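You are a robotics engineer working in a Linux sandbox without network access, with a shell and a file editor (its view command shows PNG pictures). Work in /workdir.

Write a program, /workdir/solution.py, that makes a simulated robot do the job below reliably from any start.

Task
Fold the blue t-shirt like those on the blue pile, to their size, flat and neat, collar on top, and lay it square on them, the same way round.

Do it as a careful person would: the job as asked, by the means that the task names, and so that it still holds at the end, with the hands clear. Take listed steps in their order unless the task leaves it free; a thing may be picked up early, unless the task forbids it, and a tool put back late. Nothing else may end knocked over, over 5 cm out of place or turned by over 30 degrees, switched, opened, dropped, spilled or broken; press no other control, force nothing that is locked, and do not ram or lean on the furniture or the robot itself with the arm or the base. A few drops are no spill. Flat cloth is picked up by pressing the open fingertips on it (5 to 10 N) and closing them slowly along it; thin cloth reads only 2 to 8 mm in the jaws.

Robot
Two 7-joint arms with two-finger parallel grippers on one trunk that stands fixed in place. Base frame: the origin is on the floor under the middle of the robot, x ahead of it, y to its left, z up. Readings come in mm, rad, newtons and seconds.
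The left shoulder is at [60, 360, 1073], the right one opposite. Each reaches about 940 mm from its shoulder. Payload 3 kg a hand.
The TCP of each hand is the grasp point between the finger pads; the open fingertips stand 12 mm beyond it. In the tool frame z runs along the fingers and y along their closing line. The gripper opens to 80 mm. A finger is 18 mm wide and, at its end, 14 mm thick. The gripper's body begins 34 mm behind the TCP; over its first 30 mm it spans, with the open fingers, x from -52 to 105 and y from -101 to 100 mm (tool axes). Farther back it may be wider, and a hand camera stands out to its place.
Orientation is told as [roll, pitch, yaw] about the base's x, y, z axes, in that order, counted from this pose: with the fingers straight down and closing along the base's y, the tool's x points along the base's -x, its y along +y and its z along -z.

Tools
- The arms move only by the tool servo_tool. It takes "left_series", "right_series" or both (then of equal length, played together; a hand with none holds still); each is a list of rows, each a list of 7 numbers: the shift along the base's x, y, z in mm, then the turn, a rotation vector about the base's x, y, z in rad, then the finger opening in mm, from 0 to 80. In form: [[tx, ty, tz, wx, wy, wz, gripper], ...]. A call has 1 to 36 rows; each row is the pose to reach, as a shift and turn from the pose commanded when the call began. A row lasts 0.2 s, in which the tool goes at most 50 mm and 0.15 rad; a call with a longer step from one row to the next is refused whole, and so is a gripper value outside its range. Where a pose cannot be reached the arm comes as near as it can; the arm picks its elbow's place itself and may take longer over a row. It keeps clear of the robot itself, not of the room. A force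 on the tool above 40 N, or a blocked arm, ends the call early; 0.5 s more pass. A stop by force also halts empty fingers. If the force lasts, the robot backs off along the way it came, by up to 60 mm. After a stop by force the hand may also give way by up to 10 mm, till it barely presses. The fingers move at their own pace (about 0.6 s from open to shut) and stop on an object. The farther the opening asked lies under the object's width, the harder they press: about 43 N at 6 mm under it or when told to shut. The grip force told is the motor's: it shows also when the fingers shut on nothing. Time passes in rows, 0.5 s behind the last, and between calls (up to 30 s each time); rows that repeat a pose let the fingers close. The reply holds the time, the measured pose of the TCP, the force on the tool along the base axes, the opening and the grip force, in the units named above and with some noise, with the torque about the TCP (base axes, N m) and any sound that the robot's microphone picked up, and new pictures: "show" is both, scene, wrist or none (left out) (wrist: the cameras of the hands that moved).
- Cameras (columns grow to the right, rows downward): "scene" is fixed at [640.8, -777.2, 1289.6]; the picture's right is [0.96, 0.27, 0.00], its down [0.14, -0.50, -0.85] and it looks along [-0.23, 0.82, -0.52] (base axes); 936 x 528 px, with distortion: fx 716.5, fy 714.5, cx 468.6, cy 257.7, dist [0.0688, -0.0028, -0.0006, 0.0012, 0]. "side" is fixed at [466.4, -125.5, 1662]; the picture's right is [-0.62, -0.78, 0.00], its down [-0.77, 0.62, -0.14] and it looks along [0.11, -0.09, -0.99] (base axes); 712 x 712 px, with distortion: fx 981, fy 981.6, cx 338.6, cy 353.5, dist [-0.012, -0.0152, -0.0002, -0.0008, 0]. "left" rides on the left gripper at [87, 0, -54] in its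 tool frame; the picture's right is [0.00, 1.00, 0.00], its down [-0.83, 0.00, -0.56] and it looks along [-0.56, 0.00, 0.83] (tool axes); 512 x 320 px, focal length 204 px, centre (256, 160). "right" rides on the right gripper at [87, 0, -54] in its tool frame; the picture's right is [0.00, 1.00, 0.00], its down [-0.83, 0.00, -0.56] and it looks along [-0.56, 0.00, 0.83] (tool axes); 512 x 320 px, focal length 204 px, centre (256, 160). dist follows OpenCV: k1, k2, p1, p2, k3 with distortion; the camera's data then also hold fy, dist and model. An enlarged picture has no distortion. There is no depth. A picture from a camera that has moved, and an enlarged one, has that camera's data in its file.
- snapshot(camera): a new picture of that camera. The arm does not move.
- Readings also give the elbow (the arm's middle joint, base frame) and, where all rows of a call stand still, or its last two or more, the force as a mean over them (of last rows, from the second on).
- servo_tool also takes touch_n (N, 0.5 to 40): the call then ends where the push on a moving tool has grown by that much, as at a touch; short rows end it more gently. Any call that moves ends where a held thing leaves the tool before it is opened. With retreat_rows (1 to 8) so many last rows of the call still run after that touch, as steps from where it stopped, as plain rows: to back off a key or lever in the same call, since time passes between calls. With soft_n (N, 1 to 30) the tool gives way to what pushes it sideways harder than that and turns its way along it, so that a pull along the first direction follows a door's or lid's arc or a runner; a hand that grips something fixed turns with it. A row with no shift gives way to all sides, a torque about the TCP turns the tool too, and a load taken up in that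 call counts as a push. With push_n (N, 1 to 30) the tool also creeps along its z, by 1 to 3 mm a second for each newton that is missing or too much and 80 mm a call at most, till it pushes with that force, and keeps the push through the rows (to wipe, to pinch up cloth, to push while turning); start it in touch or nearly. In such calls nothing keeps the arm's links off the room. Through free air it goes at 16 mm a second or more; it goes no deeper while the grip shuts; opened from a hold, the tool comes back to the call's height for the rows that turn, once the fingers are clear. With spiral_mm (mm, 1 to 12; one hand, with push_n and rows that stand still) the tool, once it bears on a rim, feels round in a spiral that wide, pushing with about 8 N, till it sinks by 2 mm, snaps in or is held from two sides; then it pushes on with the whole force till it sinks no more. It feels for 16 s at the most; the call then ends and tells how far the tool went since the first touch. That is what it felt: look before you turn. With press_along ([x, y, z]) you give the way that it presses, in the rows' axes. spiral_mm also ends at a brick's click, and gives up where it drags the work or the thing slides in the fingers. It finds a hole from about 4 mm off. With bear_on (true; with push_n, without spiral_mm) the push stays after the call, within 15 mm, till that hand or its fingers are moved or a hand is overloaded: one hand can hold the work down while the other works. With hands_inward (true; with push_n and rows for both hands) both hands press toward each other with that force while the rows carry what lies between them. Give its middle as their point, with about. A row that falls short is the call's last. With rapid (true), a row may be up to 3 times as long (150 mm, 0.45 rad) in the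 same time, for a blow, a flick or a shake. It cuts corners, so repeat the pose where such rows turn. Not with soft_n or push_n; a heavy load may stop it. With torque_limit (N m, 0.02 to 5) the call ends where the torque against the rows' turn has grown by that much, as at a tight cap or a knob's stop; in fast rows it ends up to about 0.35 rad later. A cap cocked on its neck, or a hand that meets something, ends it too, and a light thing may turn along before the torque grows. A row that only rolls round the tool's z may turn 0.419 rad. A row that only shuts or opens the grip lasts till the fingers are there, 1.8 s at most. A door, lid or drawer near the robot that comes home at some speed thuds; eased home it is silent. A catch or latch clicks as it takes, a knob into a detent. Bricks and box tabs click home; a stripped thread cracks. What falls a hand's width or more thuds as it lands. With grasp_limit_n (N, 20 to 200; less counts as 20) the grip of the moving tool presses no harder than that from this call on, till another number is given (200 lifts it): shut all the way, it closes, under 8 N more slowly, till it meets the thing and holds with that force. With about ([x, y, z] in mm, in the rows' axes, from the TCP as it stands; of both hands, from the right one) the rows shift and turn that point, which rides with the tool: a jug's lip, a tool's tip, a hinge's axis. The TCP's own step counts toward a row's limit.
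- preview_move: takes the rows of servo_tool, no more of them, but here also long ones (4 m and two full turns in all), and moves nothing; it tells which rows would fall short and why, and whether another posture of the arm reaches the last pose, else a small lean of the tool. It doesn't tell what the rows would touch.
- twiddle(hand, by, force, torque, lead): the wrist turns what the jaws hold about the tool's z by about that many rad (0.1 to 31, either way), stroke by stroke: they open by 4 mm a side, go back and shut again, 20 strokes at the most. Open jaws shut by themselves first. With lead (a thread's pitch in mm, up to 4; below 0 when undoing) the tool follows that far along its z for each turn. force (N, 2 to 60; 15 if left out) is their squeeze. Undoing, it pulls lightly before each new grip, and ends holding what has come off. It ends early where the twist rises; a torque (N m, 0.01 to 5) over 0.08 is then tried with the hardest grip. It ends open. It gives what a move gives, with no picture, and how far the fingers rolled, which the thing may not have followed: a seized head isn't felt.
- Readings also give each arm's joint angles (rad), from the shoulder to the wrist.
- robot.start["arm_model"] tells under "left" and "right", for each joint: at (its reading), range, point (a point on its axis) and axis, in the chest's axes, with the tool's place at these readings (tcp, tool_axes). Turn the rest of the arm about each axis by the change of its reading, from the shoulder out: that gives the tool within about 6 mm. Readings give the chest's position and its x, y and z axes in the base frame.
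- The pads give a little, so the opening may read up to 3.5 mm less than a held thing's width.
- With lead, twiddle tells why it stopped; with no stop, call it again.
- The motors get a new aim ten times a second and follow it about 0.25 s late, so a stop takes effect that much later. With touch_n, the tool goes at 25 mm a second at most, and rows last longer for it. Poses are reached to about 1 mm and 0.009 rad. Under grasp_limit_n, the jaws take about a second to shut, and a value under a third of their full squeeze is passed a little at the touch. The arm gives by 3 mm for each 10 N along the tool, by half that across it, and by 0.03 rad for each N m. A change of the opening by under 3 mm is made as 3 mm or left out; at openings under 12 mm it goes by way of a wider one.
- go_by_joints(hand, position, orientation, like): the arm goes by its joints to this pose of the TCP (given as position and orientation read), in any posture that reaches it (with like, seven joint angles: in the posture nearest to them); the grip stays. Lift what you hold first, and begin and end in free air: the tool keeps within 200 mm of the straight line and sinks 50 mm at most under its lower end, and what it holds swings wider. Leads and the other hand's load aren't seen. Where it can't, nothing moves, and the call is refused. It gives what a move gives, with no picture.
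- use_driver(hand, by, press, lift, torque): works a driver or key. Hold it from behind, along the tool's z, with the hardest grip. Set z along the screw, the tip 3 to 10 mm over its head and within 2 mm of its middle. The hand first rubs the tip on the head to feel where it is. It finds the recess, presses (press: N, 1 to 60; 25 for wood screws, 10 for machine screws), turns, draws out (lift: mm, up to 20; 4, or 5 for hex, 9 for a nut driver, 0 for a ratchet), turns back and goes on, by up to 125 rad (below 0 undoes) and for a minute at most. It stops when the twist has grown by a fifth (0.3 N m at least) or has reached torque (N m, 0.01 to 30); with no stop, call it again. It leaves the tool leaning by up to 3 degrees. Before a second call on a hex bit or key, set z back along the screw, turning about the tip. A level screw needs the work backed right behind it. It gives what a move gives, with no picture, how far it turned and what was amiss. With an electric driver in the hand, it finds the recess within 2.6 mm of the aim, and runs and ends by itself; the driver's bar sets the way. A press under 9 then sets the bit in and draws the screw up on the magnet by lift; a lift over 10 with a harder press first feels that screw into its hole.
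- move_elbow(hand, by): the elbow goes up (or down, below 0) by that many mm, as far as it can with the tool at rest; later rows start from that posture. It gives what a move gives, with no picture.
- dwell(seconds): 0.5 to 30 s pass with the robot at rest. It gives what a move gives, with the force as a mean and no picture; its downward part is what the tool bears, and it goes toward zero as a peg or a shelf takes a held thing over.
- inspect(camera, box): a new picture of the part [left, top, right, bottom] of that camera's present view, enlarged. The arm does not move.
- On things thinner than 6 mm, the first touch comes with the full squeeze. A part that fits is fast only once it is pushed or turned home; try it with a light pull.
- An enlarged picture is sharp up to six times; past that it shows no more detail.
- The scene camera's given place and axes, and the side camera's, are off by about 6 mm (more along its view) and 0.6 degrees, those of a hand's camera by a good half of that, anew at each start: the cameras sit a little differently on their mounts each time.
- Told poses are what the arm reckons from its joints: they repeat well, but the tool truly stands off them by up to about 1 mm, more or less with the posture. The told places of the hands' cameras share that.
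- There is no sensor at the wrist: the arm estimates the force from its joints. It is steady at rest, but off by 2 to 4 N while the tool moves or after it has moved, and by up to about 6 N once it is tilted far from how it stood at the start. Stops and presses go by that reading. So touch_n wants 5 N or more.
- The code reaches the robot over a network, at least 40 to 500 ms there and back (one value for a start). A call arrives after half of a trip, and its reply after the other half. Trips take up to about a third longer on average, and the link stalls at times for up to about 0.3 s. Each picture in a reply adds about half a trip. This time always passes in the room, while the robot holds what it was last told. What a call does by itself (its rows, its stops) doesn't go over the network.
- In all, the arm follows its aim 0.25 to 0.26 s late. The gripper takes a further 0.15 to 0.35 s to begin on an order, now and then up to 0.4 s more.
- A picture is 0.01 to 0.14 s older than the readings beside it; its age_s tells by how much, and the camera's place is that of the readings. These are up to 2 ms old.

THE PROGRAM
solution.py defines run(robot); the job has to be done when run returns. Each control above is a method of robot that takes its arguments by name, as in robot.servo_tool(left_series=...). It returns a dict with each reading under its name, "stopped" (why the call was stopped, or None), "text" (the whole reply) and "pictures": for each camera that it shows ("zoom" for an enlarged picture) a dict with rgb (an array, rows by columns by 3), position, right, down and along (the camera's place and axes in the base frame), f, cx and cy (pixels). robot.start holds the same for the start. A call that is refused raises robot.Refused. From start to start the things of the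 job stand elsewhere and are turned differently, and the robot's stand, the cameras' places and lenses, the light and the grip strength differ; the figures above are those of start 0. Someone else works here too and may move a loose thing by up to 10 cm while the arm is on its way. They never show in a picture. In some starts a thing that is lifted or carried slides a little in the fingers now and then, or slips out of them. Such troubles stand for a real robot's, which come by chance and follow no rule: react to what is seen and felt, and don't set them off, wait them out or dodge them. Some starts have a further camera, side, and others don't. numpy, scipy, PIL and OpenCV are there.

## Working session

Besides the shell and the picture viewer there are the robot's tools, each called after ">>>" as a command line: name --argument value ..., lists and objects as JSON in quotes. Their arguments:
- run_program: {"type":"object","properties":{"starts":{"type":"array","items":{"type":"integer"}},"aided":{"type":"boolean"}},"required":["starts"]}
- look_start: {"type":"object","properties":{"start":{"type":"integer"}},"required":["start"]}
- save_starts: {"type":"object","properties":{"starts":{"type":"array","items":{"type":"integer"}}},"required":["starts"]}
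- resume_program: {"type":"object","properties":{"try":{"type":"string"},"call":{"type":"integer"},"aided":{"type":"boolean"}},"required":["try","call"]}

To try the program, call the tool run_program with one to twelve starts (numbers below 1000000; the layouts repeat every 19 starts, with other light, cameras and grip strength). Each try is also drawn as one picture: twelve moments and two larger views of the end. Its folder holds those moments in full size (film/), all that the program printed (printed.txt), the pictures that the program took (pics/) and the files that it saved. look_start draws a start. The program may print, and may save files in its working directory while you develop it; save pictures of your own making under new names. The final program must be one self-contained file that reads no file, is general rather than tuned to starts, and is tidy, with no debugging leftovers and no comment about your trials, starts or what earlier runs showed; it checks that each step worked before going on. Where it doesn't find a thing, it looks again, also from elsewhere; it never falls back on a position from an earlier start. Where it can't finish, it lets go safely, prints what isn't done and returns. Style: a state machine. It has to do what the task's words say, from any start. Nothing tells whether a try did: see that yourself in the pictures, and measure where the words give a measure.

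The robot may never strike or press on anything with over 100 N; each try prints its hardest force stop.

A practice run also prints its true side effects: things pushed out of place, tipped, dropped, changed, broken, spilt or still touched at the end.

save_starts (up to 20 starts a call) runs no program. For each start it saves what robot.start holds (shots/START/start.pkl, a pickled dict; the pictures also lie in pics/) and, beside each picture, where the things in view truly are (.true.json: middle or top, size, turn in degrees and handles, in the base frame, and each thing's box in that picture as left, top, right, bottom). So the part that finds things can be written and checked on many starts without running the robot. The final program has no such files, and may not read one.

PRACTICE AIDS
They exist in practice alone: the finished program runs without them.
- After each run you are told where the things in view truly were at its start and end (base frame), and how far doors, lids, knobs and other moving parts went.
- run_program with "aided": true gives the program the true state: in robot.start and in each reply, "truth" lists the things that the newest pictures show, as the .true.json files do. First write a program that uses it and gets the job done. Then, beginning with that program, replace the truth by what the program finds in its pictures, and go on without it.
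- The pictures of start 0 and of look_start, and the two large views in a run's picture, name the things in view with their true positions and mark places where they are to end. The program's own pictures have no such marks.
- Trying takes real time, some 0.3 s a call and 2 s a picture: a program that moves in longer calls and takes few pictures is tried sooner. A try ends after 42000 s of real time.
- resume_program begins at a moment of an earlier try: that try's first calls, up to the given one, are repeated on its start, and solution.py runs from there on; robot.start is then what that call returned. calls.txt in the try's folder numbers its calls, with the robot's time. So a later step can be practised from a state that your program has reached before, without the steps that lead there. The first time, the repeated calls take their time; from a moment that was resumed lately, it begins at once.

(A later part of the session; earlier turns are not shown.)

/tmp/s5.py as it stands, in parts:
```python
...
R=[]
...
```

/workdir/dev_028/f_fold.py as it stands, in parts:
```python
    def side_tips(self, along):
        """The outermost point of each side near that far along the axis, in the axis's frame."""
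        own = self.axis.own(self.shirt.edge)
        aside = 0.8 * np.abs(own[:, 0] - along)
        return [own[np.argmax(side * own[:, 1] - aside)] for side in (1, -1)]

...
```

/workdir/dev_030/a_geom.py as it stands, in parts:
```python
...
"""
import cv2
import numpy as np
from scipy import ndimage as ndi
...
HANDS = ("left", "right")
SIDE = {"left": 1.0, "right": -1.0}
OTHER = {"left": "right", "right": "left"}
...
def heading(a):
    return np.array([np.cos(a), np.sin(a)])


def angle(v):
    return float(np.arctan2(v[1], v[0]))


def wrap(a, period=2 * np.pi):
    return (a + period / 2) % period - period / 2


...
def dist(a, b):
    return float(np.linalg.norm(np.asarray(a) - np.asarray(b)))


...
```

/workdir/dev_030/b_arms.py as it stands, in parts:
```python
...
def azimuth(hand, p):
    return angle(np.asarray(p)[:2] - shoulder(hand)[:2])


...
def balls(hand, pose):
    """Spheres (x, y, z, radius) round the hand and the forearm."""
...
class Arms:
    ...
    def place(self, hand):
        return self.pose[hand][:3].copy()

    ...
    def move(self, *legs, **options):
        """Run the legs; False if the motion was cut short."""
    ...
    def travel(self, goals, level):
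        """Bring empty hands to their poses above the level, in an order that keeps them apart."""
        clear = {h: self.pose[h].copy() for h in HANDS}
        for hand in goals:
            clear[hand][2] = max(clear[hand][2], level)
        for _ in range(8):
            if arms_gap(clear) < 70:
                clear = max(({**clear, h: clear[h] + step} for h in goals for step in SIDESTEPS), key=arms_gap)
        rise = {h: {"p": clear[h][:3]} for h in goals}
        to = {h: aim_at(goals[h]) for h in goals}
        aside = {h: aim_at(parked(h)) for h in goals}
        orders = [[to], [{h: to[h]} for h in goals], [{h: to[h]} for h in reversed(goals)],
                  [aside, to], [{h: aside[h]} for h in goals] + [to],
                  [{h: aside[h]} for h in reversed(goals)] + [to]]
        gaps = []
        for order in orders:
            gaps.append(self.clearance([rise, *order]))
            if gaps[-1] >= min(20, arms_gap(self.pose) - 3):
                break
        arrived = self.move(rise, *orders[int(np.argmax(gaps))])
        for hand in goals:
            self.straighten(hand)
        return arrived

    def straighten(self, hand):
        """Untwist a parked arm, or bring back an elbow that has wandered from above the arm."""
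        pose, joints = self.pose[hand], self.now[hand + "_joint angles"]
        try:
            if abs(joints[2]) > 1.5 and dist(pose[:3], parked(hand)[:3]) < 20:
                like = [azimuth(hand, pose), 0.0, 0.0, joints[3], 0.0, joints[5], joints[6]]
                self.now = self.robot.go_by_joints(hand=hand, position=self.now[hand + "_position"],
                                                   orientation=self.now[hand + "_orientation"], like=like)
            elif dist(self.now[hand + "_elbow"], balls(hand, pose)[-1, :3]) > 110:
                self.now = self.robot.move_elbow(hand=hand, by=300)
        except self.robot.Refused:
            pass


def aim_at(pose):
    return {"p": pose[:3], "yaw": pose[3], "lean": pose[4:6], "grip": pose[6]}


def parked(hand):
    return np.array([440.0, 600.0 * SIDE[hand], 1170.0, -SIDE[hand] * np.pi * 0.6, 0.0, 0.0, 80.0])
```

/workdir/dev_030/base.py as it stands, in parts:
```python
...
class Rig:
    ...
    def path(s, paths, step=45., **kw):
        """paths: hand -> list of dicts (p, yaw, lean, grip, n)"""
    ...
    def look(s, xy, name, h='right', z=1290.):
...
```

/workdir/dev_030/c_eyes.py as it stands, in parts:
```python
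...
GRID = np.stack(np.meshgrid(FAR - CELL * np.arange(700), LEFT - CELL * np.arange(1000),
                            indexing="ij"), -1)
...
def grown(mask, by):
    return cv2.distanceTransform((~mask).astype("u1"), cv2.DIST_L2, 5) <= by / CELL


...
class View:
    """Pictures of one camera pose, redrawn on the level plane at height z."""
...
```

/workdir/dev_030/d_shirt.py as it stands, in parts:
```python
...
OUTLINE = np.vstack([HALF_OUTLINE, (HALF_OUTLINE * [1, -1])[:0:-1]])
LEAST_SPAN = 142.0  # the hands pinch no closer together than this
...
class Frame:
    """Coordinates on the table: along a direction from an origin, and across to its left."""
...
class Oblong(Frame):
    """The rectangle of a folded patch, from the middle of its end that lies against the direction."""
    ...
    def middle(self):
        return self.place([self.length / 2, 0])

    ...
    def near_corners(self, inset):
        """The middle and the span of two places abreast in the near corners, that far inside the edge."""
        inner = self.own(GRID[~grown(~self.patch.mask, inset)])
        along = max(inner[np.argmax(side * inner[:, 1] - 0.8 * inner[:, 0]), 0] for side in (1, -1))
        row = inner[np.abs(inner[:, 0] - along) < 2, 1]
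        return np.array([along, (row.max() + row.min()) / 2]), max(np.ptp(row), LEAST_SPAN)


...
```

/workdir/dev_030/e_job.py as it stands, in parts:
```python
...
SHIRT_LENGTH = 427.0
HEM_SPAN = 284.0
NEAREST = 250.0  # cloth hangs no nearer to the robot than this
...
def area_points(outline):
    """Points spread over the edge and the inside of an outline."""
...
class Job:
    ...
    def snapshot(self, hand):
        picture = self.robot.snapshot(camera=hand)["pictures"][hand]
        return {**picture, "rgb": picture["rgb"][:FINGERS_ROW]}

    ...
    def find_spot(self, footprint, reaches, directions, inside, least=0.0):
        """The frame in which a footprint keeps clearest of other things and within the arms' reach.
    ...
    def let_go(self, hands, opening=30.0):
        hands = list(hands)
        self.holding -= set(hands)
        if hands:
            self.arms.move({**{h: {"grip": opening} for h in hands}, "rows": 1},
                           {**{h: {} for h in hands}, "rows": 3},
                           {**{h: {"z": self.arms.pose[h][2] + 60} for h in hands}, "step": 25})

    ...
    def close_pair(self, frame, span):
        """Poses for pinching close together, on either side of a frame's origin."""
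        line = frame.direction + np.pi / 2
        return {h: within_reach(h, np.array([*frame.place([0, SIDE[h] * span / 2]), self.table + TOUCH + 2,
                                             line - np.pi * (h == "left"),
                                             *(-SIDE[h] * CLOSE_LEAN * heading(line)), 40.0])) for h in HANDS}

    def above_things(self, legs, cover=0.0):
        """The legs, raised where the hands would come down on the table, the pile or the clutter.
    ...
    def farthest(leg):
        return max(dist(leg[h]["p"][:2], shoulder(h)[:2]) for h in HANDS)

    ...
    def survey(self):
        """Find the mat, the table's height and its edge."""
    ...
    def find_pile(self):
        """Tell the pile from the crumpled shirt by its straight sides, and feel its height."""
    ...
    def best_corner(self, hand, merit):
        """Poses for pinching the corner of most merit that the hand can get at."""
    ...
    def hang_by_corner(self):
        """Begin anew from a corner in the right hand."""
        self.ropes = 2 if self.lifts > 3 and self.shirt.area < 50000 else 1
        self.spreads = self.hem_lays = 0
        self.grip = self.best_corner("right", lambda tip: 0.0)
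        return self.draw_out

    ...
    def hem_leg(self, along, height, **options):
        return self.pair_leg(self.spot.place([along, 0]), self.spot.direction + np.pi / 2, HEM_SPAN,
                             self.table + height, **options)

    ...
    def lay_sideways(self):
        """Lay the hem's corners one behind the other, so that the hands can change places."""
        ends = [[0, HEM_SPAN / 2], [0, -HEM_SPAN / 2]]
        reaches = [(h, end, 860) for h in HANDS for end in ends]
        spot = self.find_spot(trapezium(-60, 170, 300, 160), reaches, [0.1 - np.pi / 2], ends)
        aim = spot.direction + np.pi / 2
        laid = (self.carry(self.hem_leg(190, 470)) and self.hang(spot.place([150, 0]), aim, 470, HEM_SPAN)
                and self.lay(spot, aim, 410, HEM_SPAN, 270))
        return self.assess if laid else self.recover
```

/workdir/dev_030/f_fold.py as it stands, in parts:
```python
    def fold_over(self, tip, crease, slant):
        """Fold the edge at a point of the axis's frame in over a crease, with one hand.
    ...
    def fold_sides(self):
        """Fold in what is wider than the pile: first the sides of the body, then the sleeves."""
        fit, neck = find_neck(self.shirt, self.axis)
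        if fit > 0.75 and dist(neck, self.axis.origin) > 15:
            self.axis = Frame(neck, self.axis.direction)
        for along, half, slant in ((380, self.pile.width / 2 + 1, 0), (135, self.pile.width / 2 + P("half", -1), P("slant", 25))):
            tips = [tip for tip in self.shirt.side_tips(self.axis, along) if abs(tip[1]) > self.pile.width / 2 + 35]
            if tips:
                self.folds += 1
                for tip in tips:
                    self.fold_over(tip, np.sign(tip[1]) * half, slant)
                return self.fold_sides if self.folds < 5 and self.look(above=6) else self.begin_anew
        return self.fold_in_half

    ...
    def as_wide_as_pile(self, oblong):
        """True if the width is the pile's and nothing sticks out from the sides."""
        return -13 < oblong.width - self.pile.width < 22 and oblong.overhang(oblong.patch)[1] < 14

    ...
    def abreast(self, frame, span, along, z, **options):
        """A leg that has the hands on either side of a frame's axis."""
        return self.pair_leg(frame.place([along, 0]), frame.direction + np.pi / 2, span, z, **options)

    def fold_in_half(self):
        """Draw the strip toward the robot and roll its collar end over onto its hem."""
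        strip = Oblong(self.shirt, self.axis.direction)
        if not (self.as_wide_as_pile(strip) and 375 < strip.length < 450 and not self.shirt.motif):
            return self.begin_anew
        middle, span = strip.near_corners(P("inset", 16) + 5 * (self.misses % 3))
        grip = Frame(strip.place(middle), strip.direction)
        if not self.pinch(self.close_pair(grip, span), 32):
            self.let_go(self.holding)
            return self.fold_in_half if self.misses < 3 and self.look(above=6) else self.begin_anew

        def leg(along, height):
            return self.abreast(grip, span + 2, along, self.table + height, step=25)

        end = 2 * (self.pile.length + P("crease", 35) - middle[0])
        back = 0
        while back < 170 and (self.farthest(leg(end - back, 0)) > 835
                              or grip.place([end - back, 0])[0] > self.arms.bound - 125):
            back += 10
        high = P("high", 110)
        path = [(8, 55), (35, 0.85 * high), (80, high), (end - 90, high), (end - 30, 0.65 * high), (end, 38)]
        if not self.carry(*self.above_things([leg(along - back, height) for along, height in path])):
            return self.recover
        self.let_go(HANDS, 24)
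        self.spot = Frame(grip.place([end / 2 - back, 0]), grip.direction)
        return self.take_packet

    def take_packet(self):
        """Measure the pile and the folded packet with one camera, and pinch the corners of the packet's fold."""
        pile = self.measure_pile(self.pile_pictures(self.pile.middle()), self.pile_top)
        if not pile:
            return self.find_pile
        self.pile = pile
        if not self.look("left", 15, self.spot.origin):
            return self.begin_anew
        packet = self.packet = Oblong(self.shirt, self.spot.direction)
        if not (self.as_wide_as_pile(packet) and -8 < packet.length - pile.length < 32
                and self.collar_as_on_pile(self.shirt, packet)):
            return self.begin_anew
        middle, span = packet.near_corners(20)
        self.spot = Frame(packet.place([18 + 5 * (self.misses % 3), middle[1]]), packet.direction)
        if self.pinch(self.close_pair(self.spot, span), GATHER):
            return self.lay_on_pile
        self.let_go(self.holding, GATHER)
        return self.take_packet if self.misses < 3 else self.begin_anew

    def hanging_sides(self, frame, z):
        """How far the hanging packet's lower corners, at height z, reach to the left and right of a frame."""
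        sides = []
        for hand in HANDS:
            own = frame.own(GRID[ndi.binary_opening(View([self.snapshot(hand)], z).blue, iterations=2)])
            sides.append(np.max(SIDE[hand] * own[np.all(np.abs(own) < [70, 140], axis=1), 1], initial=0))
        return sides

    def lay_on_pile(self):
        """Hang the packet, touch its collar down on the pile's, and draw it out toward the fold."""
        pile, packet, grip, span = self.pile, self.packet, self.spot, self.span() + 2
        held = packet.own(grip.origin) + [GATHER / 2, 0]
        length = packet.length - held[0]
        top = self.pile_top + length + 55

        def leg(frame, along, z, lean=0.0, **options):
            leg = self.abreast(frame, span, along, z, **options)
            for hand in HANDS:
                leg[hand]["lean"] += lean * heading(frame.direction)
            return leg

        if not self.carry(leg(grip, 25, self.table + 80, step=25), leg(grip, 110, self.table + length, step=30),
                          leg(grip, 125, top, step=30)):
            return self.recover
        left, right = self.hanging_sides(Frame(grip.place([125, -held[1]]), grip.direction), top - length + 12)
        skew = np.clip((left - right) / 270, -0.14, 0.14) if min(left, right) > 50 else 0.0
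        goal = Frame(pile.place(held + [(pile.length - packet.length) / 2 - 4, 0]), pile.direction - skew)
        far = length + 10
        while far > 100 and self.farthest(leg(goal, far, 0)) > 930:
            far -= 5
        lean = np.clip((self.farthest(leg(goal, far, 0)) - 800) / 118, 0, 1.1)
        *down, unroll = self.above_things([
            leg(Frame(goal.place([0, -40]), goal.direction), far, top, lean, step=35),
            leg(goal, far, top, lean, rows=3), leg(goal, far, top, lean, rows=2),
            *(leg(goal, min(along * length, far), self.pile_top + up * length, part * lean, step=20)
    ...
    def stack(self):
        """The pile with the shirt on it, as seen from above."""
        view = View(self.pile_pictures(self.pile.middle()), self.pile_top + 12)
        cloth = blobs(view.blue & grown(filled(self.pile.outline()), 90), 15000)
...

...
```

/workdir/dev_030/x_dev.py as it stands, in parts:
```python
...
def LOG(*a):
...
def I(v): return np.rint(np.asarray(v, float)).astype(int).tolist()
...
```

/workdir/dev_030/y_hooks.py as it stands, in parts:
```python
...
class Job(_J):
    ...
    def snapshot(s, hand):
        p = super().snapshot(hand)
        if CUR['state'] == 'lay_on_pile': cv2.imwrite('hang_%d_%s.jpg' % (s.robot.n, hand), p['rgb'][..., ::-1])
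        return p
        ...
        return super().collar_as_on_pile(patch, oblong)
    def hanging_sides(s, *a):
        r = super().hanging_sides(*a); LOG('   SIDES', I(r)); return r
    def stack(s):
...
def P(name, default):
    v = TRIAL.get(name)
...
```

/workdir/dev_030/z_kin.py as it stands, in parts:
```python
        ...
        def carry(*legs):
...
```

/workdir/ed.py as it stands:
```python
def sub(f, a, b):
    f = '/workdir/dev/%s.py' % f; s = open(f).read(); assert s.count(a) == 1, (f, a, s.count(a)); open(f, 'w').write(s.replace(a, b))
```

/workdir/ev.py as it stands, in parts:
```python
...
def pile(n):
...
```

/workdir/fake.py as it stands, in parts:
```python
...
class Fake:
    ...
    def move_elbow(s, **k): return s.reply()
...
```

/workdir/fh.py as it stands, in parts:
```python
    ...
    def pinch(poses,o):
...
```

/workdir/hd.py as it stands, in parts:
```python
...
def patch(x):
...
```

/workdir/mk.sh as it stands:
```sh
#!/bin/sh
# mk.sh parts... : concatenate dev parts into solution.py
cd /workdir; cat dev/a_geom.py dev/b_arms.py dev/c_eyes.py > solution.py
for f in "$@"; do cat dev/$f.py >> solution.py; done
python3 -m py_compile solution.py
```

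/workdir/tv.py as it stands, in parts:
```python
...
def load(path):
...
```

```bash
cd /workdir; cat > /tmp/e.py <<'E'
import sys; sys.path.insert(0,'/workdir')
from ed import sub
sub('d_shirt','''        """The middle and the span of two places abreast in the near corners, that far inside the edge."""
        inner = self.own(GRID[~grown(~self.patch.mask, inset)])
        along = max(inner[np.argmax(side * inner[:, 1] - 0.8 * inner[:, 0]), 0] for side in (1, -1))
        row = inner[np.abs(inner[:, 0] - along) < 2, 1]
        return np.array([along, (row.max() + row.min()) / 2]), max(np.ptp(row), LEAST_SPAN)
''','''        """The frame between two places that far inside the near corners, and their span."""
        inner = self.own(GRID[~grown(~self.patch.mask, inset)])
        left, right = (inner[np.argmax(side * inner[:, 1] - inner[:, 0])] for side in (1, -1))
        skew = np.clip(angle(left - right) - np.pi / 2, -0.12, 0.12)
        return Frame(self.place((left + right) / 2), self.direction + skew), max(dist(left, right), LEAST_SPAN)
''')
sub('f_fold','''        for along, half, slant in ((380, self.pile.width / 2 + 1, 0), (135, self.pile.width / 2 + P("half", -1), P("slant", 25))):
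            tips = [tip for tip in self.shirt.side_tips(self.axis, along) if abs(tip[1]) > self.pile.width / 2 + 35]
            if tips:
                self.folds += 1
                for tip in tips:
                    self.fold_over(tip, np.sign(tip[1]) * half, slant)
''','''        half = self.pile.width / 2
        for along, crease, slant in ((380, half - 2, 0), (135, half - 6, 20)):
            tips = [tip for tip in self.shirt.side_tips(self.axis, along) if abs(tip[1]) > half + 35]
            if tips:
                self.folds += 1
                for tip in tips:
                    self.fold_over(tip, np.sign(tip[1]) * crease, slant)
''')
sub('f_fold','''        return -13 < oblong.width - self.pile.width < 22 and''','''        return -18 < oblong.width - self.pile.width < 20 and''')
a=open('/workdir/dev/f_fold.py').read()
i=a.index('    def fold_in_half'); j=a.index('    def take_packet')
a=a[:i]+'''    def sides_below(self, frame, z, within):
        """How far cloth at height z reaches to the left and the right of a frame, as the hands see it."""
        sides = []
        for hand in HANDS:
            own = frame.own(GRID[ndi.binary_opening(View([self.snapshot(hand)], z).blue, iterations=2)])
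            sides.append(np.max(SIDE[hand] * own[np.all(np.abs(own) < [within, 140], axis=1), 1], initial=0))
        return sides

    def offset_below(self, frame, z, within):
        """How far the cloth's middle is to the left of the frame; zero if a side does not show."""
        left, right = self.sides_below(frame, z, within)
        return (left - right) / 2 if min(left, right) > 40 else 0.0

    def fold_in_half(self):
        """Draw the strip toward the robot and roll its collar end over onto its hem, wherever that has swung."""
        strip = Oblong(self.shirt, self.axis.direction)
        if not (self.as_wide_as_pile(strip) and 375 < strip.length < 455 and not self.shirt.motif):
            return self.begin_anew
        grip, span = strip.near_corners(16 + 5 * (self.misses % 3))
        if not self.pinch(self.close_pair(grip, span), 32):
            self.let_go(self.holding)
            return self.fold_in_half if self.misses < 3 and self.look(above=6) else self.begin_anew

        def roll(frame, *path):
            return self.carry(*self.above_things([self.abreast(frame, span + 2, along, self.table + height, step=25)
                                                  for along, height in path]))

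        half = self.pile.length + 35 - strip.own(grip.origin)[0]
        fold = Frame(grip.origin + half * heading(strip.direction), strip.direction)
        for _ in range(17):
            if (self.farthest(self.abreast(fold, span, half, 0)) > 835
                    or fold.place([half, 0])[0] > self.arms.bound - 125):
                fold.origin = fold.place([-10, 0])
        if not roll(fold, (8 - half, 55), (35 - half, 94), (80 - half, 110), (20, 110)):
            return self.recover
        offset = self.offset_below(Frame(fold.place([115, 0]), fold.direction), self.table + 6, 35)
        fold = Frame(fold.place([0, offset / 4]), fold.direction + offset / 160)
        if not roll(fold, (half - 90, 110), (half - 30, 72), (half, 38)):
            return self.recover
        self.let_go(HANDS, 24)
        self.spot = fold
        return self.take_packet

'''+a[j:]
i=a.index('    def hanging_sides'); j=a.index('    def lay_on_pile')
a=a[:i]+a[j:]
open('/workdir/dev/f_fold.py','w').write(a)
sub('f_fold','''        middle, span = packet.near_corners(20)
        self.spot = Frame(packet.place([18 + 5 * (self.misses % 3), middle[1]]), packet.direction)
''','''        grip, span = packet.near_corners(20)
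        self.spot = Frame(packet.place([18 + 5 * (self.misses % 3), packet.own(grip.origin)[1]]), packet.direction)
''')
sub('f_fold','''        left, right = self.hanging_sides(Frame(grip.place([125, -held[1]]), grip.direction), top - length + 12)
        skew = np.clip((left - right) / 270, -0.14, 0.14) if min(left, right) > 50 else 0.0
''','''        offset = self.offset_below(Frame(grip.place([125, -held[1]]), grip.direction), top - length + 12, 70)
        skew = np.clip(offset / 135, -0.14, 0.14)
''')
sub('y_hooks','''    def hanging_sides(s, *a):
        r = super().hanging_sides(*a)''','''    def sides_below(s, *a):
        r = super().sides_below(*a)''')
sub('y_hooks',"if CUR['state'] == 'lay_on_pile': cv2","if CUR['state'] in ('lay_on_pile', 'fold_in_half'): cv2")
sub('e_job','''        """Begin anew from a corner in the right hand."""''','''        """Begin anew from a corner in the right hand; a far one was not held last."""''')
sub('e_job','''self.best_corner("right", lambda tip: 0.0)''','''self.best_corner("right", lambda tip: tip[0] / 150 * (self.lifts > 0))''')
sub('e_job','''        aim = spot.direction + np.pi / 2
        laid = (self.carry(self.hem_leg(190, 470))''','''        aim = spot.direction + np.pi / 2
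        self.twist = {"left": -np.pi, "right": 0.7}
        laid = (self.carry(self.hem_leg(190, 470))''')
sub('b_arms','''        clear = {h: self.pose[h].copy() for h in HANDS}
''','''        for hand in filter(self.wrist_flipped, goals):
            if OTHER[hand] in goals and not self.wrist_flipped(OTHER[hand]):
                self.travel({OTHER[hand]: parked(OTHER[hand])}, level)
            self.move({hand: {"z": level + 100, "lean": 0.75 * heading(azimuth(hand, self.pose[hand]))}})
            self.untwist(hand)
        clear = {h: self.pose[h].copy() for h in HANDS}
''')
a=open('/workdir/dev/b_arms.py').read()
i=a.index('    def straighten'); j=a.index('def aim_at')
a=a[:i]+'''    def wrist_flipped(self, hand):
        return abs(self.now[hand + "_joint angles"][4]) > 2.0

    def untwist(self, hand):
        """Bring the arm into its usual posture, with the hand where it is."""
        joints, now = self.now[hand + "_joint angles"], self.now
        like = [azimuth(hand, self.pose[hand]), 0.0, 0.0, joints[3], 0.0, abs(joints[5]), wrap(joints[4] + joints[6])]
        with suppress(self.robot.Refused):
            self.now = self.robot.go_by_joints(hand=hand, position=now[hand + "_position"],
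                                               orientation=now[hand + "_orientation"], like=like)

    def straighten(self, hand):
        """Untwist a parked arm, or bring back an elbow that has wandered from above the arm."""
        pose = self.pose[hand]
        if abs(self.now[hand + "_joint angles"][2]) > 1.5 and dist(pose[:3], parked(hand)[:3]) < 20:
            self.untwist(hand)
        elif dist(self.now[hand + "_elbow"], balls(hand, pose)[-1, :3]) > 110:
            with suppress(self.robot.Refused):
                self.now = self.robot.move_elbow(hand=hand, by=300)


'''+a[j:]
open('/workdir/dev/b_arms.py','w').write(a)
sub('a_geom','import cv2\n','from contextlib import suppress\n\nimport cv2\n')
E
python3 /tmp/e.py; cat dev/z_kin.py; python3 - <<'E'
import pickle
s=pickle.load(open('/workdir/shots/0/start.pkl','rb'))
m=s['arm_model']['left']; print([j['range'] for j in (m['joints'] if 'joints' in m else m) ] if isinstance(m,dict) and 'joints' in m else m)
E
```

```text
def FIRST(job):
    def go():
        job.survey(); job.find_pile(); job.look(); job.has_cloth = lambda h: True
        import copy
        p = job.packet = copy.copy(job.pile); p.origin = np.array([job.edge + 190, job.middle[1] - 30]); p.direction = 0.0; p.length = 228
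        job.spot = Frame(p.place([18, 0]), 0.0); poses = job.close_pair(job.spot, 143)
        job.go({h: np.r_[q[:2], q[2] + 110, q[3:6], 0] for h, q in poses.items()}); job.holding = set(HANDS); job.twist = {'left': -np.pi, 'right': 0}
        job.hanging_sides = lambda *a: (95, 95)
        def carry(*legs):
            for l in legs:
                ok = job.arms.move(l); r = job.arms.now
                LOG(ok, [(I(l[h]['p']), I(np.subtract(r[h + '_position'], l[h]['p'])), np.round(job.arms.pose[h][4:6], 2).tolist(), np.round(r[h + '_joint angles'], 1).tolist()) for h in HANDS])
                if l.get('rows') == 2: shot('far')
            return True
        job.carry = carry; job.lay_on_pile()
    return go
{'at': [0.47979, -0.05236, 0.10594, 2.3164, 0.00733, 0.87668, 0.58154], 'range': [[-2.86234, 2.86234], [-1.72788, 1.72788], [-2.86234, 2.86234], [0.10472, 3.03687], [-2.86234, 2.86234], [-0.57596, 3.12414], [-3.64774, 2.07694]], 'point': [[60.0, 360.0, 0.0], [60.0, 360.0, 0.0], [45.4, 367.6, 315.6], [114.0, 322.1, 319.9], [404.6, 130.6, 137.8], [404.6, 130.6, 137.8], [478.2, 82.2, 30.8]], 'axis': [[0.0, 0.0, -1.0], [0.4616, 0.8871, 0.0], [0.0464, -0.0241, -0.9986], [0.5527, 0.8334, 0.0055], [-0.6428, 0.422, 0.6393], [0.5488, 0.836, -0.0001], [-0.0003, 0.0004, 1.0]], 'slides': [False, False, False, False, False, False, False], 'tcp': [478.2, 82.2, -69.2], 'tool_axes': [[-1.0, -0.0007, -0.0003], [-0.0007, 1.0, -0.0004], [0.0003, -0.0004, -1.0]]}
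```

```bash
cd /workdir; cat > dev/z_kin.py <<'E'
def FIRST(job):
    def go():
        job.survey(); job.find_pile(); job.look(); job.has_cloth = lambda h: True
        import copy
        def J(): r = job.arms.now; LOG([(I(r[h + '_position']), np.round(job.arms.pose[h][3:6], 2).tolist(), np.round(r[h + '_joint angles'], 1).tolist()) for h in HANDS])
        p = job.packet = copy.copy(job.pile); p.origin = np.array([job.edge + 190, job.middle[1] - 30]); p.direction = 0.0; p.length = 228
        job.spot = Frame(p.place([18, 0]), 0.0); poses = job.close_pair(job.spot, 143)
        job.go({h: np.r_[q[:2], q[2] + 110, q[3:6], 0] for h, q in poses.items()}); job.holding = set(HANDS); job.twist = {'left': -np.pi, 'right': 0}
        job.sides_below = lambda *a: (95, 95)
        job.table += 30; LOG(job.lay_on_pile().__name__); job.table -= 30; J()
        job.stack(); J(); job.go({}); J()
        reaches = [(h, [SHIRT_LENGTH - 17, HEM_SPAN / 2 * SIDE[h]], 885) for h in HANDS]
        job.spot = job.find_spot(area_points(OUTLINE), reaches, np.linspace(-0.4, 0.4, 9), [[50, 70], [50, -70]], NEAREST + 160)
        job.arms.move(job.hem_leg(245, 185)); job.holding = set(HANDS); job.table += 65
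        LOG(job.lay_sideways().__name__); J(); job.table -= 65
    return go
E
./mk.sh d_shirt e_job f_fold x_dev y_hooks z_kin
```

```text
(no output)
```

>>> run_program --starts '[104,120,126,131,114,124]' --aided true

```text
start 104: the program ran to its end; ended at 112 s after 41 calls; force stops 0; side effects: none; picture: runs/031_start104/film.png
truly, at the start (base frame, mm): blue t-shirt middle [538.0, 11.0, 762.0], its own corners (two of the hem, then the upper outer ends) [[488.0, -14.0, 743.0], [542.0, 17.0, 742.0], [573.0, -50.0, 741.0], [490.0, 125.0, 742.0]], the middle of its top edge [583.0, 48.0, 742.0], 22% lying open; folded blue t-shirt middle [628.0, 299.0, 771.0], turned -63.0 degrees; folded blue t-shirt middle [635.0, 304.0, 750.0], turned -66.0 degrees; yellow cloth middle [605.0, -317.0, 761.0], its own corners [[540.0, -256.0, 741.0], [494.0, -318.0, 761.0], [712.0, -394.0, 743.0], [651.0, -205.0, 743.0]], 24% lying open; red pilot middle [438.0, 522.0, 758.0], turned -90.0 degrees; blue pilot middle [578.0, 522.0, 758.0], turned -90.0 degrees; wing strut middle [690.0, 525.0, 792.0], turned -90.0 degrees; wing thumb nut middle [508.0, 572.0, 746.0], turned -90.0 degrees
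truly, at the end (base frame, mm): blue t-shirt middle [538.0, 11.0, 762.0], its own corners (two of the hem, then the upper outer ends) [[488.0, -14.0, 743.0], [542.0, 17.0, 742.0], [573.0, -50.0, 741.0], [490.0, 125.0, 742.0]], the middle of its top edge [583.0, 48.0, 742.0], 22% lying open; red tail fin middle [428.0, 612.0, 768.0], turned -82.0 degrees; wing thumb nut middle [508.0, 572.0, 746.0], turned -90.0 degrees; wing thumb nut middle [508.0, 632.0, 746.0], turned -90.0 degrees; brass sleeve middle [578.0, 582.0, 762.0], turned -90.0 degrees; brass sleeve middle [578.0, 632.0, 762.0], turned -90.0 degrees; black engine middle [403.0, 732.0, 757.0], turned -96.0 degrees; blue pilot middle [578.0, 522.0, 758.0], turned -90.0 degrees; wooden propeller middle [644.0, 582.0, 768.0], turned -90.0 degrees

start 120: the program ran to its end; ended at 112 s after 41 calls; force stops 0; side effects: none; picture: runs/031_start120/film.png
truly, at the start (base frame, mm): blue t-shirt middle [505.0, 0.0, 762.0], its own corners (two of the hem, then the upper outer ends) [[450.0, -8.0, 743.0], [510.0, 4.0, 742.0], [519.0, -69.0, 741.0], [495.0, 123.0, 741.0]], the middle of its top edge [559.0, 21.0, 742.0], 22% lying open; folded blue t-shirt middle [579.0, 271.0, 771.0], turned -62.0 degrees; folded blue t-shirt middle [585.0, 276.0, 750.0], turned -64.0 degrees; yellow cloth middle [556.0, -367.0, 761.0], its own corners [[490.0, -306.0, 741.0], [444.0, -368.0, 761.0], [662.0, -444.0, 743.0], [601.0, -255.0, 743.0]], 24% lying open; wing strut middle [640.0, 475.0, 792.0], turned -90.0 degrees; blue pilot middle [528.0, 472.0, 758.0], turned -90.0 degrees; wing strut middle [640.0, 513.0, 792.0], turned -90.0 degrees; wooden propeller middle [594.0, 532.0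, 768.0], turned -90.0 degrees; brass sleeve middle [528.0, 532.0, 762.0], turned -90.0 degrees; wing thumb nut middle [458.0, 522.0, 746.0], turned -90.0 degrees; wing strut middle [640.0, 551.0, 792.0], turned -90.0 degrees; strut block middle [618.0, 532.0, 755.0], turned -90.0 degrees; brass sleeve middle [528.0, 582.0, 762.0], turned -90.0 degrees; wing strut middle [640.0, 589.0, 792.0], turned -90.0 degrees; wing thumb nut middle [458.0, 582.0, 746.0], turned -90.0 degrees; red tail fin middle [378.0, 562.0, 768.0], turned -82.0 degrees
truly, at the end (base frame, mm): blue t-shirt middle [505.0, 0.0, 762.0], its own corners (two of the hem, then the upper outer ends) [[450.0, -8.0, 743.0], [510.0, 4.0, 742.0], [519.0, -69.0, 741.0], [495.0, 123.0, 741.0]], the middle of its top edge [559.0, 21.0, 742.0], 22% lying open; brass sleeve middle [528.0, 582.0, 762.0], turned -90.0 degrees; brass sleeve middle [528.0, 532.0, 762.0], turned -90.0 degrees; wing thumb nut middle [458.0, 582.0, 746.0], turned -90.0 degrees; red tail fin middle [378.0, 562.0, 768.0], turned -82.0 degrees; wing strut middle [640.0, 589.0, 792.0], turned -90.0 degrees; wooden propeller middle [594.0, 532.0, 768.0], turned -90.0 degrees; wing thumb nut middle [458.0, 522.0, 746.0], turned -90.0 degrees; wing strut middle [640.0, 551.0, 792.0], turned -90.0 degrees; black engine middle [353.0, 682.0, 757.0], turned -96.0 degrees; red pilot middle [388.0, 472.0, 758.0], turned -90.0 degrees; wing strut middle [640.0, 513.0, 792.0], turned -90.0 degrees; blue pilot middle [528.0, 472.0, 758.0], turned -90.0 degrees; biplane fuselage middle [518.0, 777.0, 812.0], turned -90.0 degrees; wing strut middle [640.0, 475.0, 792.0], turned -90.0 degrees

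start 126: the program ran to its end; ended at 109 s after 39 calls; force stops 0; side effects: none; picture: runs/031_start126/film.png
truly, at the start (base frame, mm): blue t-shirt middle [718.0, -219.0, 762.0], its own corners (two of the hem, then the upper outer ends) [[664.0, -232.0, 743.0], [723.0, -214.0, 742.0], [738.0, -286.0, 741.0], [696.0, -98.0, 742.0]], the middle of its top edge [769.0, -193.0, 742.0], 22% lying open; folded blue t-shirt middle [743.0, 155.0, 771.0], turned -65.0 degrees; folded blue t-shirt middle [750.0, 161.0, 750.0], turned -68.0 degrees; blue pilot middle [728.0, 322.0, 758.0], turned -90.0 degrees; red pilot middle [588.0, 322.0, 758.0], turned -90.0 degrees; wing strut middle [840.0, 325.0, 792.0], turned -90.0 degrees; wing strut middle [840.0, 363.0, 792.0], turned -90.0 degrees; brass sleeve middle [728.0, 382.0, 762.0], turned -90.0 degrees; wing thumb nut middle [658.0, 372.0, 746.0], turned -90.0 degrees; wooden propeller middle [794.0, 382.0, 768.0], turned -90.0 degrees; wing strut middle [840.0, 401.0, 792.0], turned -90.0 degrees; strut block middle [818.0, 382.0, 755.0], turned -90.0 degrees; brass sleeve middle [728.0, 432.0, 762.0], turned -90.0 degrees; red tail fin middle [578.0, 412.0, 768.0], turned -82.0 degrees; wing thumb nut middle [658.0, 432.0, 746.0], turned -90.0 degrees; wing strut middle [840.0, 439.0, 792.0], turned -90.0 degrees
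truly, at the end (base frame, mm): blue t-shirt middle [718.0, -219.0, 762.0], its own corners (two of the hem, then the upper outer ends) [[664.0, -232.0, 743.0], [723.0, -214.0, 742.0], [738.0, -286.0, 741.0], [696.0, -98.0, 742.0]], the middle of its top edge [769.0, -193.0, 742.0], 22% lying open; black engine middle [553.0, 532.0, 757.0], turned -96.0 degrees

start 131: the program ran to its end; ended at 66 s after 29 calls; force stops 0; side effects: none; picture: runs/031_start131/film.png
truly, at the start (base frame, mm): blue t-shirt middle [636.0, -92.0, 762.0], its own corners (two of the hem, then the upper outer ends) [[583.0, -108.0, 743.0], [641.0, -87.0, 742.0], [660.0, -158.0, 741.0], [609.0, 28.0, 741.0]], the middle of its top edge [687.0, -64.0, 742.0], 22% lying open; folded blue t-shirt middle [743.0, 128.0, 771.0], turned -81.0 degrees; yellow cloth middle [705.0, -467.0, 761.0], its own corners [[640.0, -406.0, 741.0], [594.0, -468.0, 761.0], [812.0, -544.0, 743.0], [751.0, -356.0, 743.0]], 24% lying open; folded blue t-shirt middle [754.0, 139.0, 750.0], turned -84.0 degrees; red pilot middle [538.0, 372.0, 758.0], turned -90.0 degrees; blue pilot middle [678.0, 372.0, 758.0], turned -90.0 degrees; wing thumb nut middle [608.0, 422.0, 746.0], turned -90.0 degrees; wing strut middle [790.0, 375.0, 792.0], turned -90.0 degrees; brass sleeve middle [678.0, 432.0, 762.0], turned -90.0 degrees; red tail fin middle [528.0, 462.0, 768.0], turned -82.0 degrees; wooden propeller middle [744.0, 432.0, 768.0], turned -90.0 degrees; wing strut middle [790.0, 413.0, 792.0], turned -90.0 degrees; wing thumb nut middle [608.0, 482.0, 746.0], turned -90.0 degrees; brass sleeve middle [678.0, 482.0, 762.0], turned -90.0 degrees
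truly, at the end (base frame, mm): blue t-shirt middle [636.0, -92.0, 762.0], its own corners (two of the hem, then the upper outer ends) [[583.0, -108.0, 743.0], [641.0, -87.0, 742.0], [660.0, -158.0, 741.0], [609.0, 28.0, 741.0]], the middle of its top edge [687.0, -64.0, 742.0], 22% lying open; folded blue t-shirt middle [743.0, 128.0, 771.0], turned -81.0 degrees; folded blue t-shirt middle [754.0, 139.0, 750.0], turned -84.0 degrees; wing strut middle [790.0, 375.0, 792.0], turned -90.0 degrees

start 114: the program ran to its end; ended at 119 s after 41 calls; force stops 0; side effects: none; picture: runs/031_start114/film.png
truly, at the start (base frame, mm): blue t-shirt middle [603.0, -240.0, 762.0], its own corners (two of the hem, then the upper outer ends) [[551.0, -262.0, 743.0], [607.0, -234.0, 742.0], [634.0, -303.0, 741.0], [561.0, -124.0, 742.0]], the middle of its top edge [649.0, -206.0, 742.0], 22% lying open; red pilot middle [538.0, 272.0, 758.0], turned -90.0 degrees; folded blue t-shirt middle [732.0, 40.0, 771.0], turned -88.0 degrees; folded blue t-shirt middle [742.0, 45.0, 750.0], turned -91.0 degrees; blue pilot middle [678.0, 272.0, 758.0], turned -90.0 degrees; wing thumb nut middle [608.0, 322.0, 746.0], turned -90.0 degrees; red tail fin middle [528.0, 362.0, 768.0], turned -82.0 degrees; brass sleeve middle [678.0, 332.0, 762.0], turned -90.0 degrees; wing strut middle [790.0, 275.0, 792.0], turned -90.0 degrees; wing thumb nut middle [608.0, 382.0, 746.0], turned -90.0 degrees
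truly, at the end (base frame, mm): blue t-shirt middle [603.0, -240.0, 762.0], its own corners (two of the hem, then the upper outer ends) [[551.0, -262.0, 743.0], [607.0, -234.0, 742.0], [634.0, -303.0, 741.0], [561.0, -124.0, 742.0]], the middle of its top edge [649.0, -206.0, 742.0], 22% lying open; black engine middle [503.0, 482.0, 757.0], turned -96.0 degrees

start 124: the program ran to its end; ended at 113 s after 39 calls; force stops 0; side effects: none; picture: runs/031_start124/film.png
truly, at the start (base frame, mm): blue t-shirt middle [611.0, -176.0, 762.0], its own corners (two of the hem, then the upper outer ends) [[567.0, -210.0, 743.0], [614.0, -170.0, 742.0], [657.0, -230.0, 741.0], [543.0, -74.0, 742.0]], the middle of its top edge [648.0, -132.0, 742.0], 22% lying open; folded blue t-shirt middle [736.0, 150.0, 771.0], turned -118.0 degrees; folded blue t-shirt middle [745.0, 154.0, 750.0], turned -120.0 degrees; wing strut middle [790.0, 325.0, 792.0], turned -90.0 degrees; blue pilot middle [678.0, 322.0, 758.0], turned -90.0 degrees; wing strut middle [790.0, 363.0, 792.0], turned -90.0 degrees; yellow cloth middle [706.0, -517.0, 761.0], its own corners [[640.0, -456.0, 741.0], [594.0, -518.0, 761.0], [812.0, -594.0, 743.0], [751.0, -405.0, 743.0]], 24% lying open; wooden propeller middle [744.0, 382.0, 768.0], turned -90.0 degrees; red pilot middle [538.0, 322.0, 758.0], turned -90.0 degrees; brass sleeve middle [678.0, 382.0, 762.0], turned -90.0 degrees; wing strut middle [790.0, 401.0, 792.0], turned -90.0 degrees
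truly, at the end (base frame, mm): blue t-shirt middle [611.0, -176.0, 762.0], its own corners (two of the hem, then the upper outer ends) [[567.0, -210.0, 743.0], [614.0, -170.0, 742.0], [657.0, -230.0, 741.0], [543.0, -74.0, 742.0]], the middle of its top edge [648.0, -132.0, 742.0], 22% lying open; black engine middle [503.0, 532.0, 757.0], turned -96.0 degrees
```

```bash
cd /workdir; for d in runs/031_*; do echo "== $d"; grep -v "pile (\|look \|truth\|move_elbow" $d/log.txt | cut -c1-250; done; grep -h "pile (" runs/031_start131/log.txt
```

```text
== runs/031_start104
[0/0 #0] go
   let go {'l': ([501, 314, 830], 49.8), 'r': ([566, 184, 810], 49.6)}
check
[([501, 314, 890], [-1.11, 0.1, -0.2], [-1.5, 0.5, 1.5, 2.6, -0.6, 0.5, -0.7]), ([566, 184, 868], [2.03, -0.1, 0.2], [0.7, 0.8, 0.1, 1.4, 0.2, 0.9, -1.4])]
[([566, 298, 1188], [-3.14, 0.55, 0.0], [-2.7, 0.5, 2.8, 2.4, -0.4, 0.7, -2.8]), ([439, -599, 1169], [1.88, 0.0, 0.0], [0.0, -0.4, -0.5, 2.2, -0.2, 1.3, -2.3])]
   go_by_joints left [ 0.1 -0.4 -0.5  2.2 -0.2  1.3 -2.3]
[([440, 601, 1170], [-1.88, 0.0, 0.0], [0.1, -0.4, -0.5, 2.2, -0.2, 1.3, -2.3]), ([439, -599, 1169], [1.88, 0.0, 0.0], [0.0, -0.4, -0.5, 2.2, -0.2, 1.3, -2.3])]
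   spot [362, -9] 0.00
   spot [520, 96] -1.47
assess
[([662, 111, 830], [-3.04, 0.0, 0.0], [0.3, 0.6, 0.1, 1.8, -0.1, 0.7, -2.6]), ([391, 82, 829], [0.8, 0.0, 0.0], [0.6, 0.4, 0.4, 2.2, -0.3, 0.5, 0.3])]
   let go {'l': ([661, 110, 830], 78.7), 'r': ([390, 82, 830], 78.5)}
== runs/031_start114
[0/0 #0] go
   let go {'l': ([624, 108, 831], 50.0), 'r': ([627, -36, 809], 50.2)}
check
[([624, 109, 890], [-1.55, 0.01, -0.22], [-0.1, 0.5, 0.5, 2.0, 0.0, 0.6, -1.2]), ([627, -36, 868], [1.59, -0.01, 0.22], [0.7, 0.6, -0.2, 1.9, 0.5, 0.7, -1.5])]
[([669, 40, 1187], [-3.14, 0.55, 0.0], [-0.0, 0.2, 0.6, 1.7, -0.5, 0.8, -2.3]), ([440, -600, 1169], [1.88, 0.0, 0.0], [0.3, -0.5, -0.7, 2.2, -0.3, 1.4, -2.2])]
[([441, 600, 1170], [-1.88, 0.0, 0.0], [-0.5, -0.3, -0.1, 2.2, -0.0, 1.3, -2.4]), ([441, -600, 1169], [1.88, 0.0, 0.0], [0.3, -0.5, -0.7, 2.2, -0.3, 1.4, -2.2])]
   spot [436, -261] 0.10
   spot [625, -146] -1.47
assess
[([766, -131, 834], [-3.04, 0.29, -0.2], [0.4, 1.3, 0.5, 0.7, -0.6, 0.8, -2.2]), ([490, -159, 829], [0.8, 0.0, 0.0], [0.6, 0.3, -0.2, 2.5, 0.1, 0.4, -0.4])]
   let go {'r': ([490, -160, 830], 80.0), 'l': ([766, -131, 835], 78.0)}
== runs/031_start120
[0/0 #0] go
   let go {'l': ([448, 284, 809], 50.3), 'r': ([516, 156, 809], 49.6)}
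check
[([448, 284, 868], [-1.09, 0.1, -0.19], [0.4, 0.3, -0.4, 2.3, -2.5, -0.5, 1.5]), ([516, 156, 869], [2.06, -0.1, 0.19], [0.8, 0.6, 0.0, 1.7, 0.3, 0.7, -1.5])]
   !! #29 left hand out of reach, approached as far as the arm can: row 5 (row 5: joint 5, 6 at its end (1 is at the shoulder); short by 28.0 mm and 0.052 rad)
   go_by_joints left [-0.2 -0.4  0.5  2.9  0.5  0.4 -1.3]
[([513, 271, 1188], [-3.14, 0.55, 0.0], [0.1, -0.6, 0.1, 2.5, -0.1, 0.7, -2.9]), ([440, -600, 1170], [1.88, 0.0, 0.0], [0.2, -0.5, -0.6, 2.2, -0.3, 1.3, -2.2])]
[([440, 600, 1170], [-1.88, 0.0, 0.0], [-0.4, -0.4, -0.2, 2.2, -0.1, 1.3, -2.4]), ([440, -600, 1170], [1.88, 0.0, 0.0], [0.2, -0.5, -0.6, 2.2, -0.3, 1.3, -2.2])]
   spot [373, -72] 0.10
   spot [468, 54] -1.47
assess
[([608, 68, 829], [-3.04, 0.0, 0.0], [-0.0, 0.7, 0.5, 1.9, -0.5, 0.7, -2.2]), ([332, 40, 829], [0.8, 0.0, 0.0], [0.6, 0.3, 0.3, 2.4, -0.3, 0.4, 0.4])]
   let go {'r': ([332, 40, 829], 79.6), 'l': ([609, 68, 829], 78.5)}
== runs/031_start124
[0/0 #0] go
   let go {'l': ([673, 266, 846], 49.9), 'r': ([604, 138, 811], 49.5)}
check
[([672, 266, 906], [-2.06, -0.1, -0.19], [-0.0, 0.5, 0.2, 1.9, 0.2, 0.9, -2.1]), ([603, 138, 871], [1.08, 0.1, 0.19], [0.8, 0.7, -0.0, 1.6, 0.2, 0.6, -0.5])]
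[([670, 150, 1188], [-3.14, 0.55, 0.0], [0.1, -0.0, 0.3, 2.0, -0.3, 0.7, -2.6]), ([440, -599, 1170], [1.88, 0.0, 0.0], [0.2, -0.5, -0.6, 2.2, -0.3, 1.3, -2.2])]
[([440, 600, 1170], [-1.88, 0.0, 0.0], [-0.3, -0.4, -0.2, 2.2, -0.1, 1.3, -2.4]), ([440, -599, 1170], [1.88, 0.0, 0.0], [0.2, -0.5, -0.6, 2.2, -0.3, 1.3, -2.2])]
   spot [426, -156] 0.00
   spot [614, -72] -1.47
assess
[([756, -57, 829], [-3.04, 0.06, -0.04], [0.4, 1.2, 0.4, 0.8, -0.4, 1.1, -2.4]), ([488, -86, 830], [0.8, 0.0, 0.0], [0.6, 0.3, -0.0, 2.4, -0.0, 0.5, -0.2])]
   let go {'r': ([488, -86, 830], 79.6), 'l': ([756, -58, 830], 80.0)}
== runs/031_start126
[0/0 #0] go
   let go {'l': ([615, 173, 830], 50.4), 'r': ([676, 42, 811], 50.4)}
check
[([615, 174, 890], [-1.14, 0.09, -0.2], [0.1, 0.3, 0.3, 2.2, 0.2, 0.5, -1.0]), ([676, 42, 870], [2.0, -0.09, 0.2], [0.6, 0.8, -0.1, 1.4, 0.3, 0.9, -1.7])]
[([679, 153, 1188], [-3.14, 0.55, 0.0], [-0.0, 0.0, 0.4, 1.9, -0.3, 0.7, -2.6]), ([440, -600, 1169], [1.88, 0.0, 0.0], [0.1, -0.4, -0.6, 2.2, -0.2, 1.3, -2.2])]
[([440, 599, 1171], [-1.88, 0.0, 0.0], [-0.4, -0.4, -0.1, 2.2, -0.0, 1.3, -2.4]), ([440, -600, 1169], [1.88, 0.0, 0.0], [0.1, -0.4, -0.6, 2.2, -0.2, 1.3, -2.2])]
   spot [488, -156] 0.10
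   spot [678, -51] -1.47
assess
[([819, -37, 833], [-3.04, 0.28, -0.15], [0.3, 1.3, 0.4, 0.7, -0.5, 0.8, -2.4]), ([543, -65, 829], [0.8, 0.0, 0.0], [0.6, 0.4, -0.1, 2.2, 0.0, 0.5, -0.3])]
   let go {'r': ([544, -65, 829], 78.3), 'l': ([819, -37, 834], 80.0)}
== runs/031_start131
[0/0 #0] go
   !! #25 stopped in row 10 (left hand): the arm was blocked (arm near the other arm); the commanded pose is now the measured one
       {'left_position': [850.5, 151.6, 1018.7], 'left_orientation': [0.969, -0.185, -1.538], 'left_contact_force': [-0.7, 0.9, -0.9], 'left_torque': [0.0, -0.04, -0.01], 'left_grip_width': 0.0, 'left_joint angles': [0.599, 0.717, -0.415, 1.655, 0.01
recover
[([850, 152, 1019], [-1.44, 0.98, -0.09], [0.6, 0.7, -0.4, 1.7, 0.0, -0.1, -1.0]), ([869, 5, 1017], [1.69, 0.88, 0.35], [0.6, 0.9, -0.3, 1.2, 0.5, 0.1, -1.6])]
[([680, 124, 1190], [-3.14, 0.55, 0.0], [0.4, 0.1, -0.0, 1.9, -0.3, 0.7, -2.6]), ([869, 1, 1020], [1.69, 0.88, 0.35], [0.6, 0.9, -0.3, 1.2, 0.5, 0.1, -1.6])]
Traceback (most recent call last):
  File "solution.py", line 1459, in run
    state = state()
  File "solution.py", line 1492, in go
    job.stack(); J(); job.go({}); J()
                      ~~~~~~^^^^
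  File "solution.py", line 677, in go
    if self.arms.travel({**aside, **goals}, level):
       ~~~~~~~~~~~~~~~~^^^^^^^^^^^^^^^^^^^^^^^^^^^
  File "solution.py", line 300, in travel
    gaps.append(self.clearance([rise, *order]))
                ~~~~~~~~~~~~~~^^^^^^^^^^^^^^^^
  File "solution.py", line 275, in clearance
    rows = self.rows(legs)
  File "solution.py", line 240, in rows
    count = max(leg.get("rows", 1), *(row_count(begin[h], aim[h], leg.get("step", 45)) for h in hands))
TypeError: 'int' object is not iterable

   pile ([747, 130], '-81.3', [181, 216], '0.93') top 779 table 739 edge 435
   pile ([747, 130], '-81.7', [179, 217], '0.93') top 780 table 739 edge 435
```

```bash
cd /workdir; cat > fk.py <<'E'
import pickle,numpy as np
from scipy.spatial.transform import Rotation as R
M=pickle.load(open('/workdir/shots/0/start.pkl','rb'))['arm_model']
def fk(h,q):
    m=M[h]; P=np.array(m['point']+[m['tcp']]); A=np.array(m['axis'])
    for i in range(7):
        r=R.from_rotvec(A[i]*(q[i]-m['at'][i])).as_matrix(); P[i+1:]=P[i]+(P[i+1:]-P[i])@r.T; A[i+1:]=A[i+1:]@r.T
    return P+[0,0,1073],A
if __name__=='__main__':
    l=[x for x in open('runs/031_start131/log.txt') if 'left_position' in x][0]; d=eval(l.strip().split('} {')[0]+'}')
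    for ql,qr in ((d['left_joint angles'],d['right_joint angles']),([0.6, 0.8, -0.5, 1.7, 0.1, -0.3, -1.1],[0.7, 1.1, -0.3, 1.0, 0.4, -0.0, -1.5]),([1.1, 0.9, -1.0, 1.9, 0.3, -0.2, -0.8],[0.6, 1.1, 0.0, 0.8, 0.8, 0.1, -2.2]),([0.4, 0.5, 0.1, 2.1, 0.3, 0.4, -1.3],[0.3, 0.5, 0.2, 2.2, 0.3, 0.4, -1.4])):
        (a,A),(b,B)=fk('left',ql),fk('right',qr)
        for k,n in ((3,'elbow'),(5,'wrist'),(6,'j7'),(7,'tcp')): print(n,a[k].round(),b[k].round(),round(np.linalg.norm(a[k]-b[k])))
        print(A[5].round(2),B[5].round(2)); print()
E
python3 fk.py
```

```text
elbow [ 297.  238. 1262.] [ 314. -196. 1197.] 440
wrist [ 635.  198. 1065.] [ 656.  -51. 1070.] 250
j7 [ 767.  159. 1075.] [ 792.  -25. 1077.] 186
tcp [ 850.  151. 1020.] [ 868.    4. 1019.] 148
[0.26 0.93 0.26] [-0.19  0.95  0.24]

elbow [ 311.  236. 1241.] [ 318. -174. 1146.] 421
wrist [ 634.  243. 1017.] [ 6.530e+02 -1.000e+00  1.035e+03] 245
j7 [ 768.  216. 1037.] [ 780.   46. 1061.] 171
tcp [855. 216. 988.] [ 861.   82. 1014.] 137
[0.15 0.95 0.28] [-0.36  0.93  0.09]

elbow [ 247.  146. 1235.] [ 323. -180. 1143.] 347
wrist [ 582.  210. 1041.] [ 645.   40. 1097.] 190
j7 [ 719.  194. 1055.] [ 781.   66. 1110.] 152
tcp [ 805.  216. 1009.] [ 853.  124. 1071.] 121
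[0.05 0.87 0.5 ] [-0.2   0.71  0.68]

elbow [ 263.  265. 1311.] [ 268. -279. 1312.] 544
wrist [ 494.  127. 1025.] [ 469. -142. 1003.] 271
j7 [587.  86. 931.] [ 551. -101.  899.] 193
tcp [593.  64. 833.] [547. -80. 802.] 155
[ 0.22  0.96 -0.2 ] [-0.19  0.96  0.22]
```

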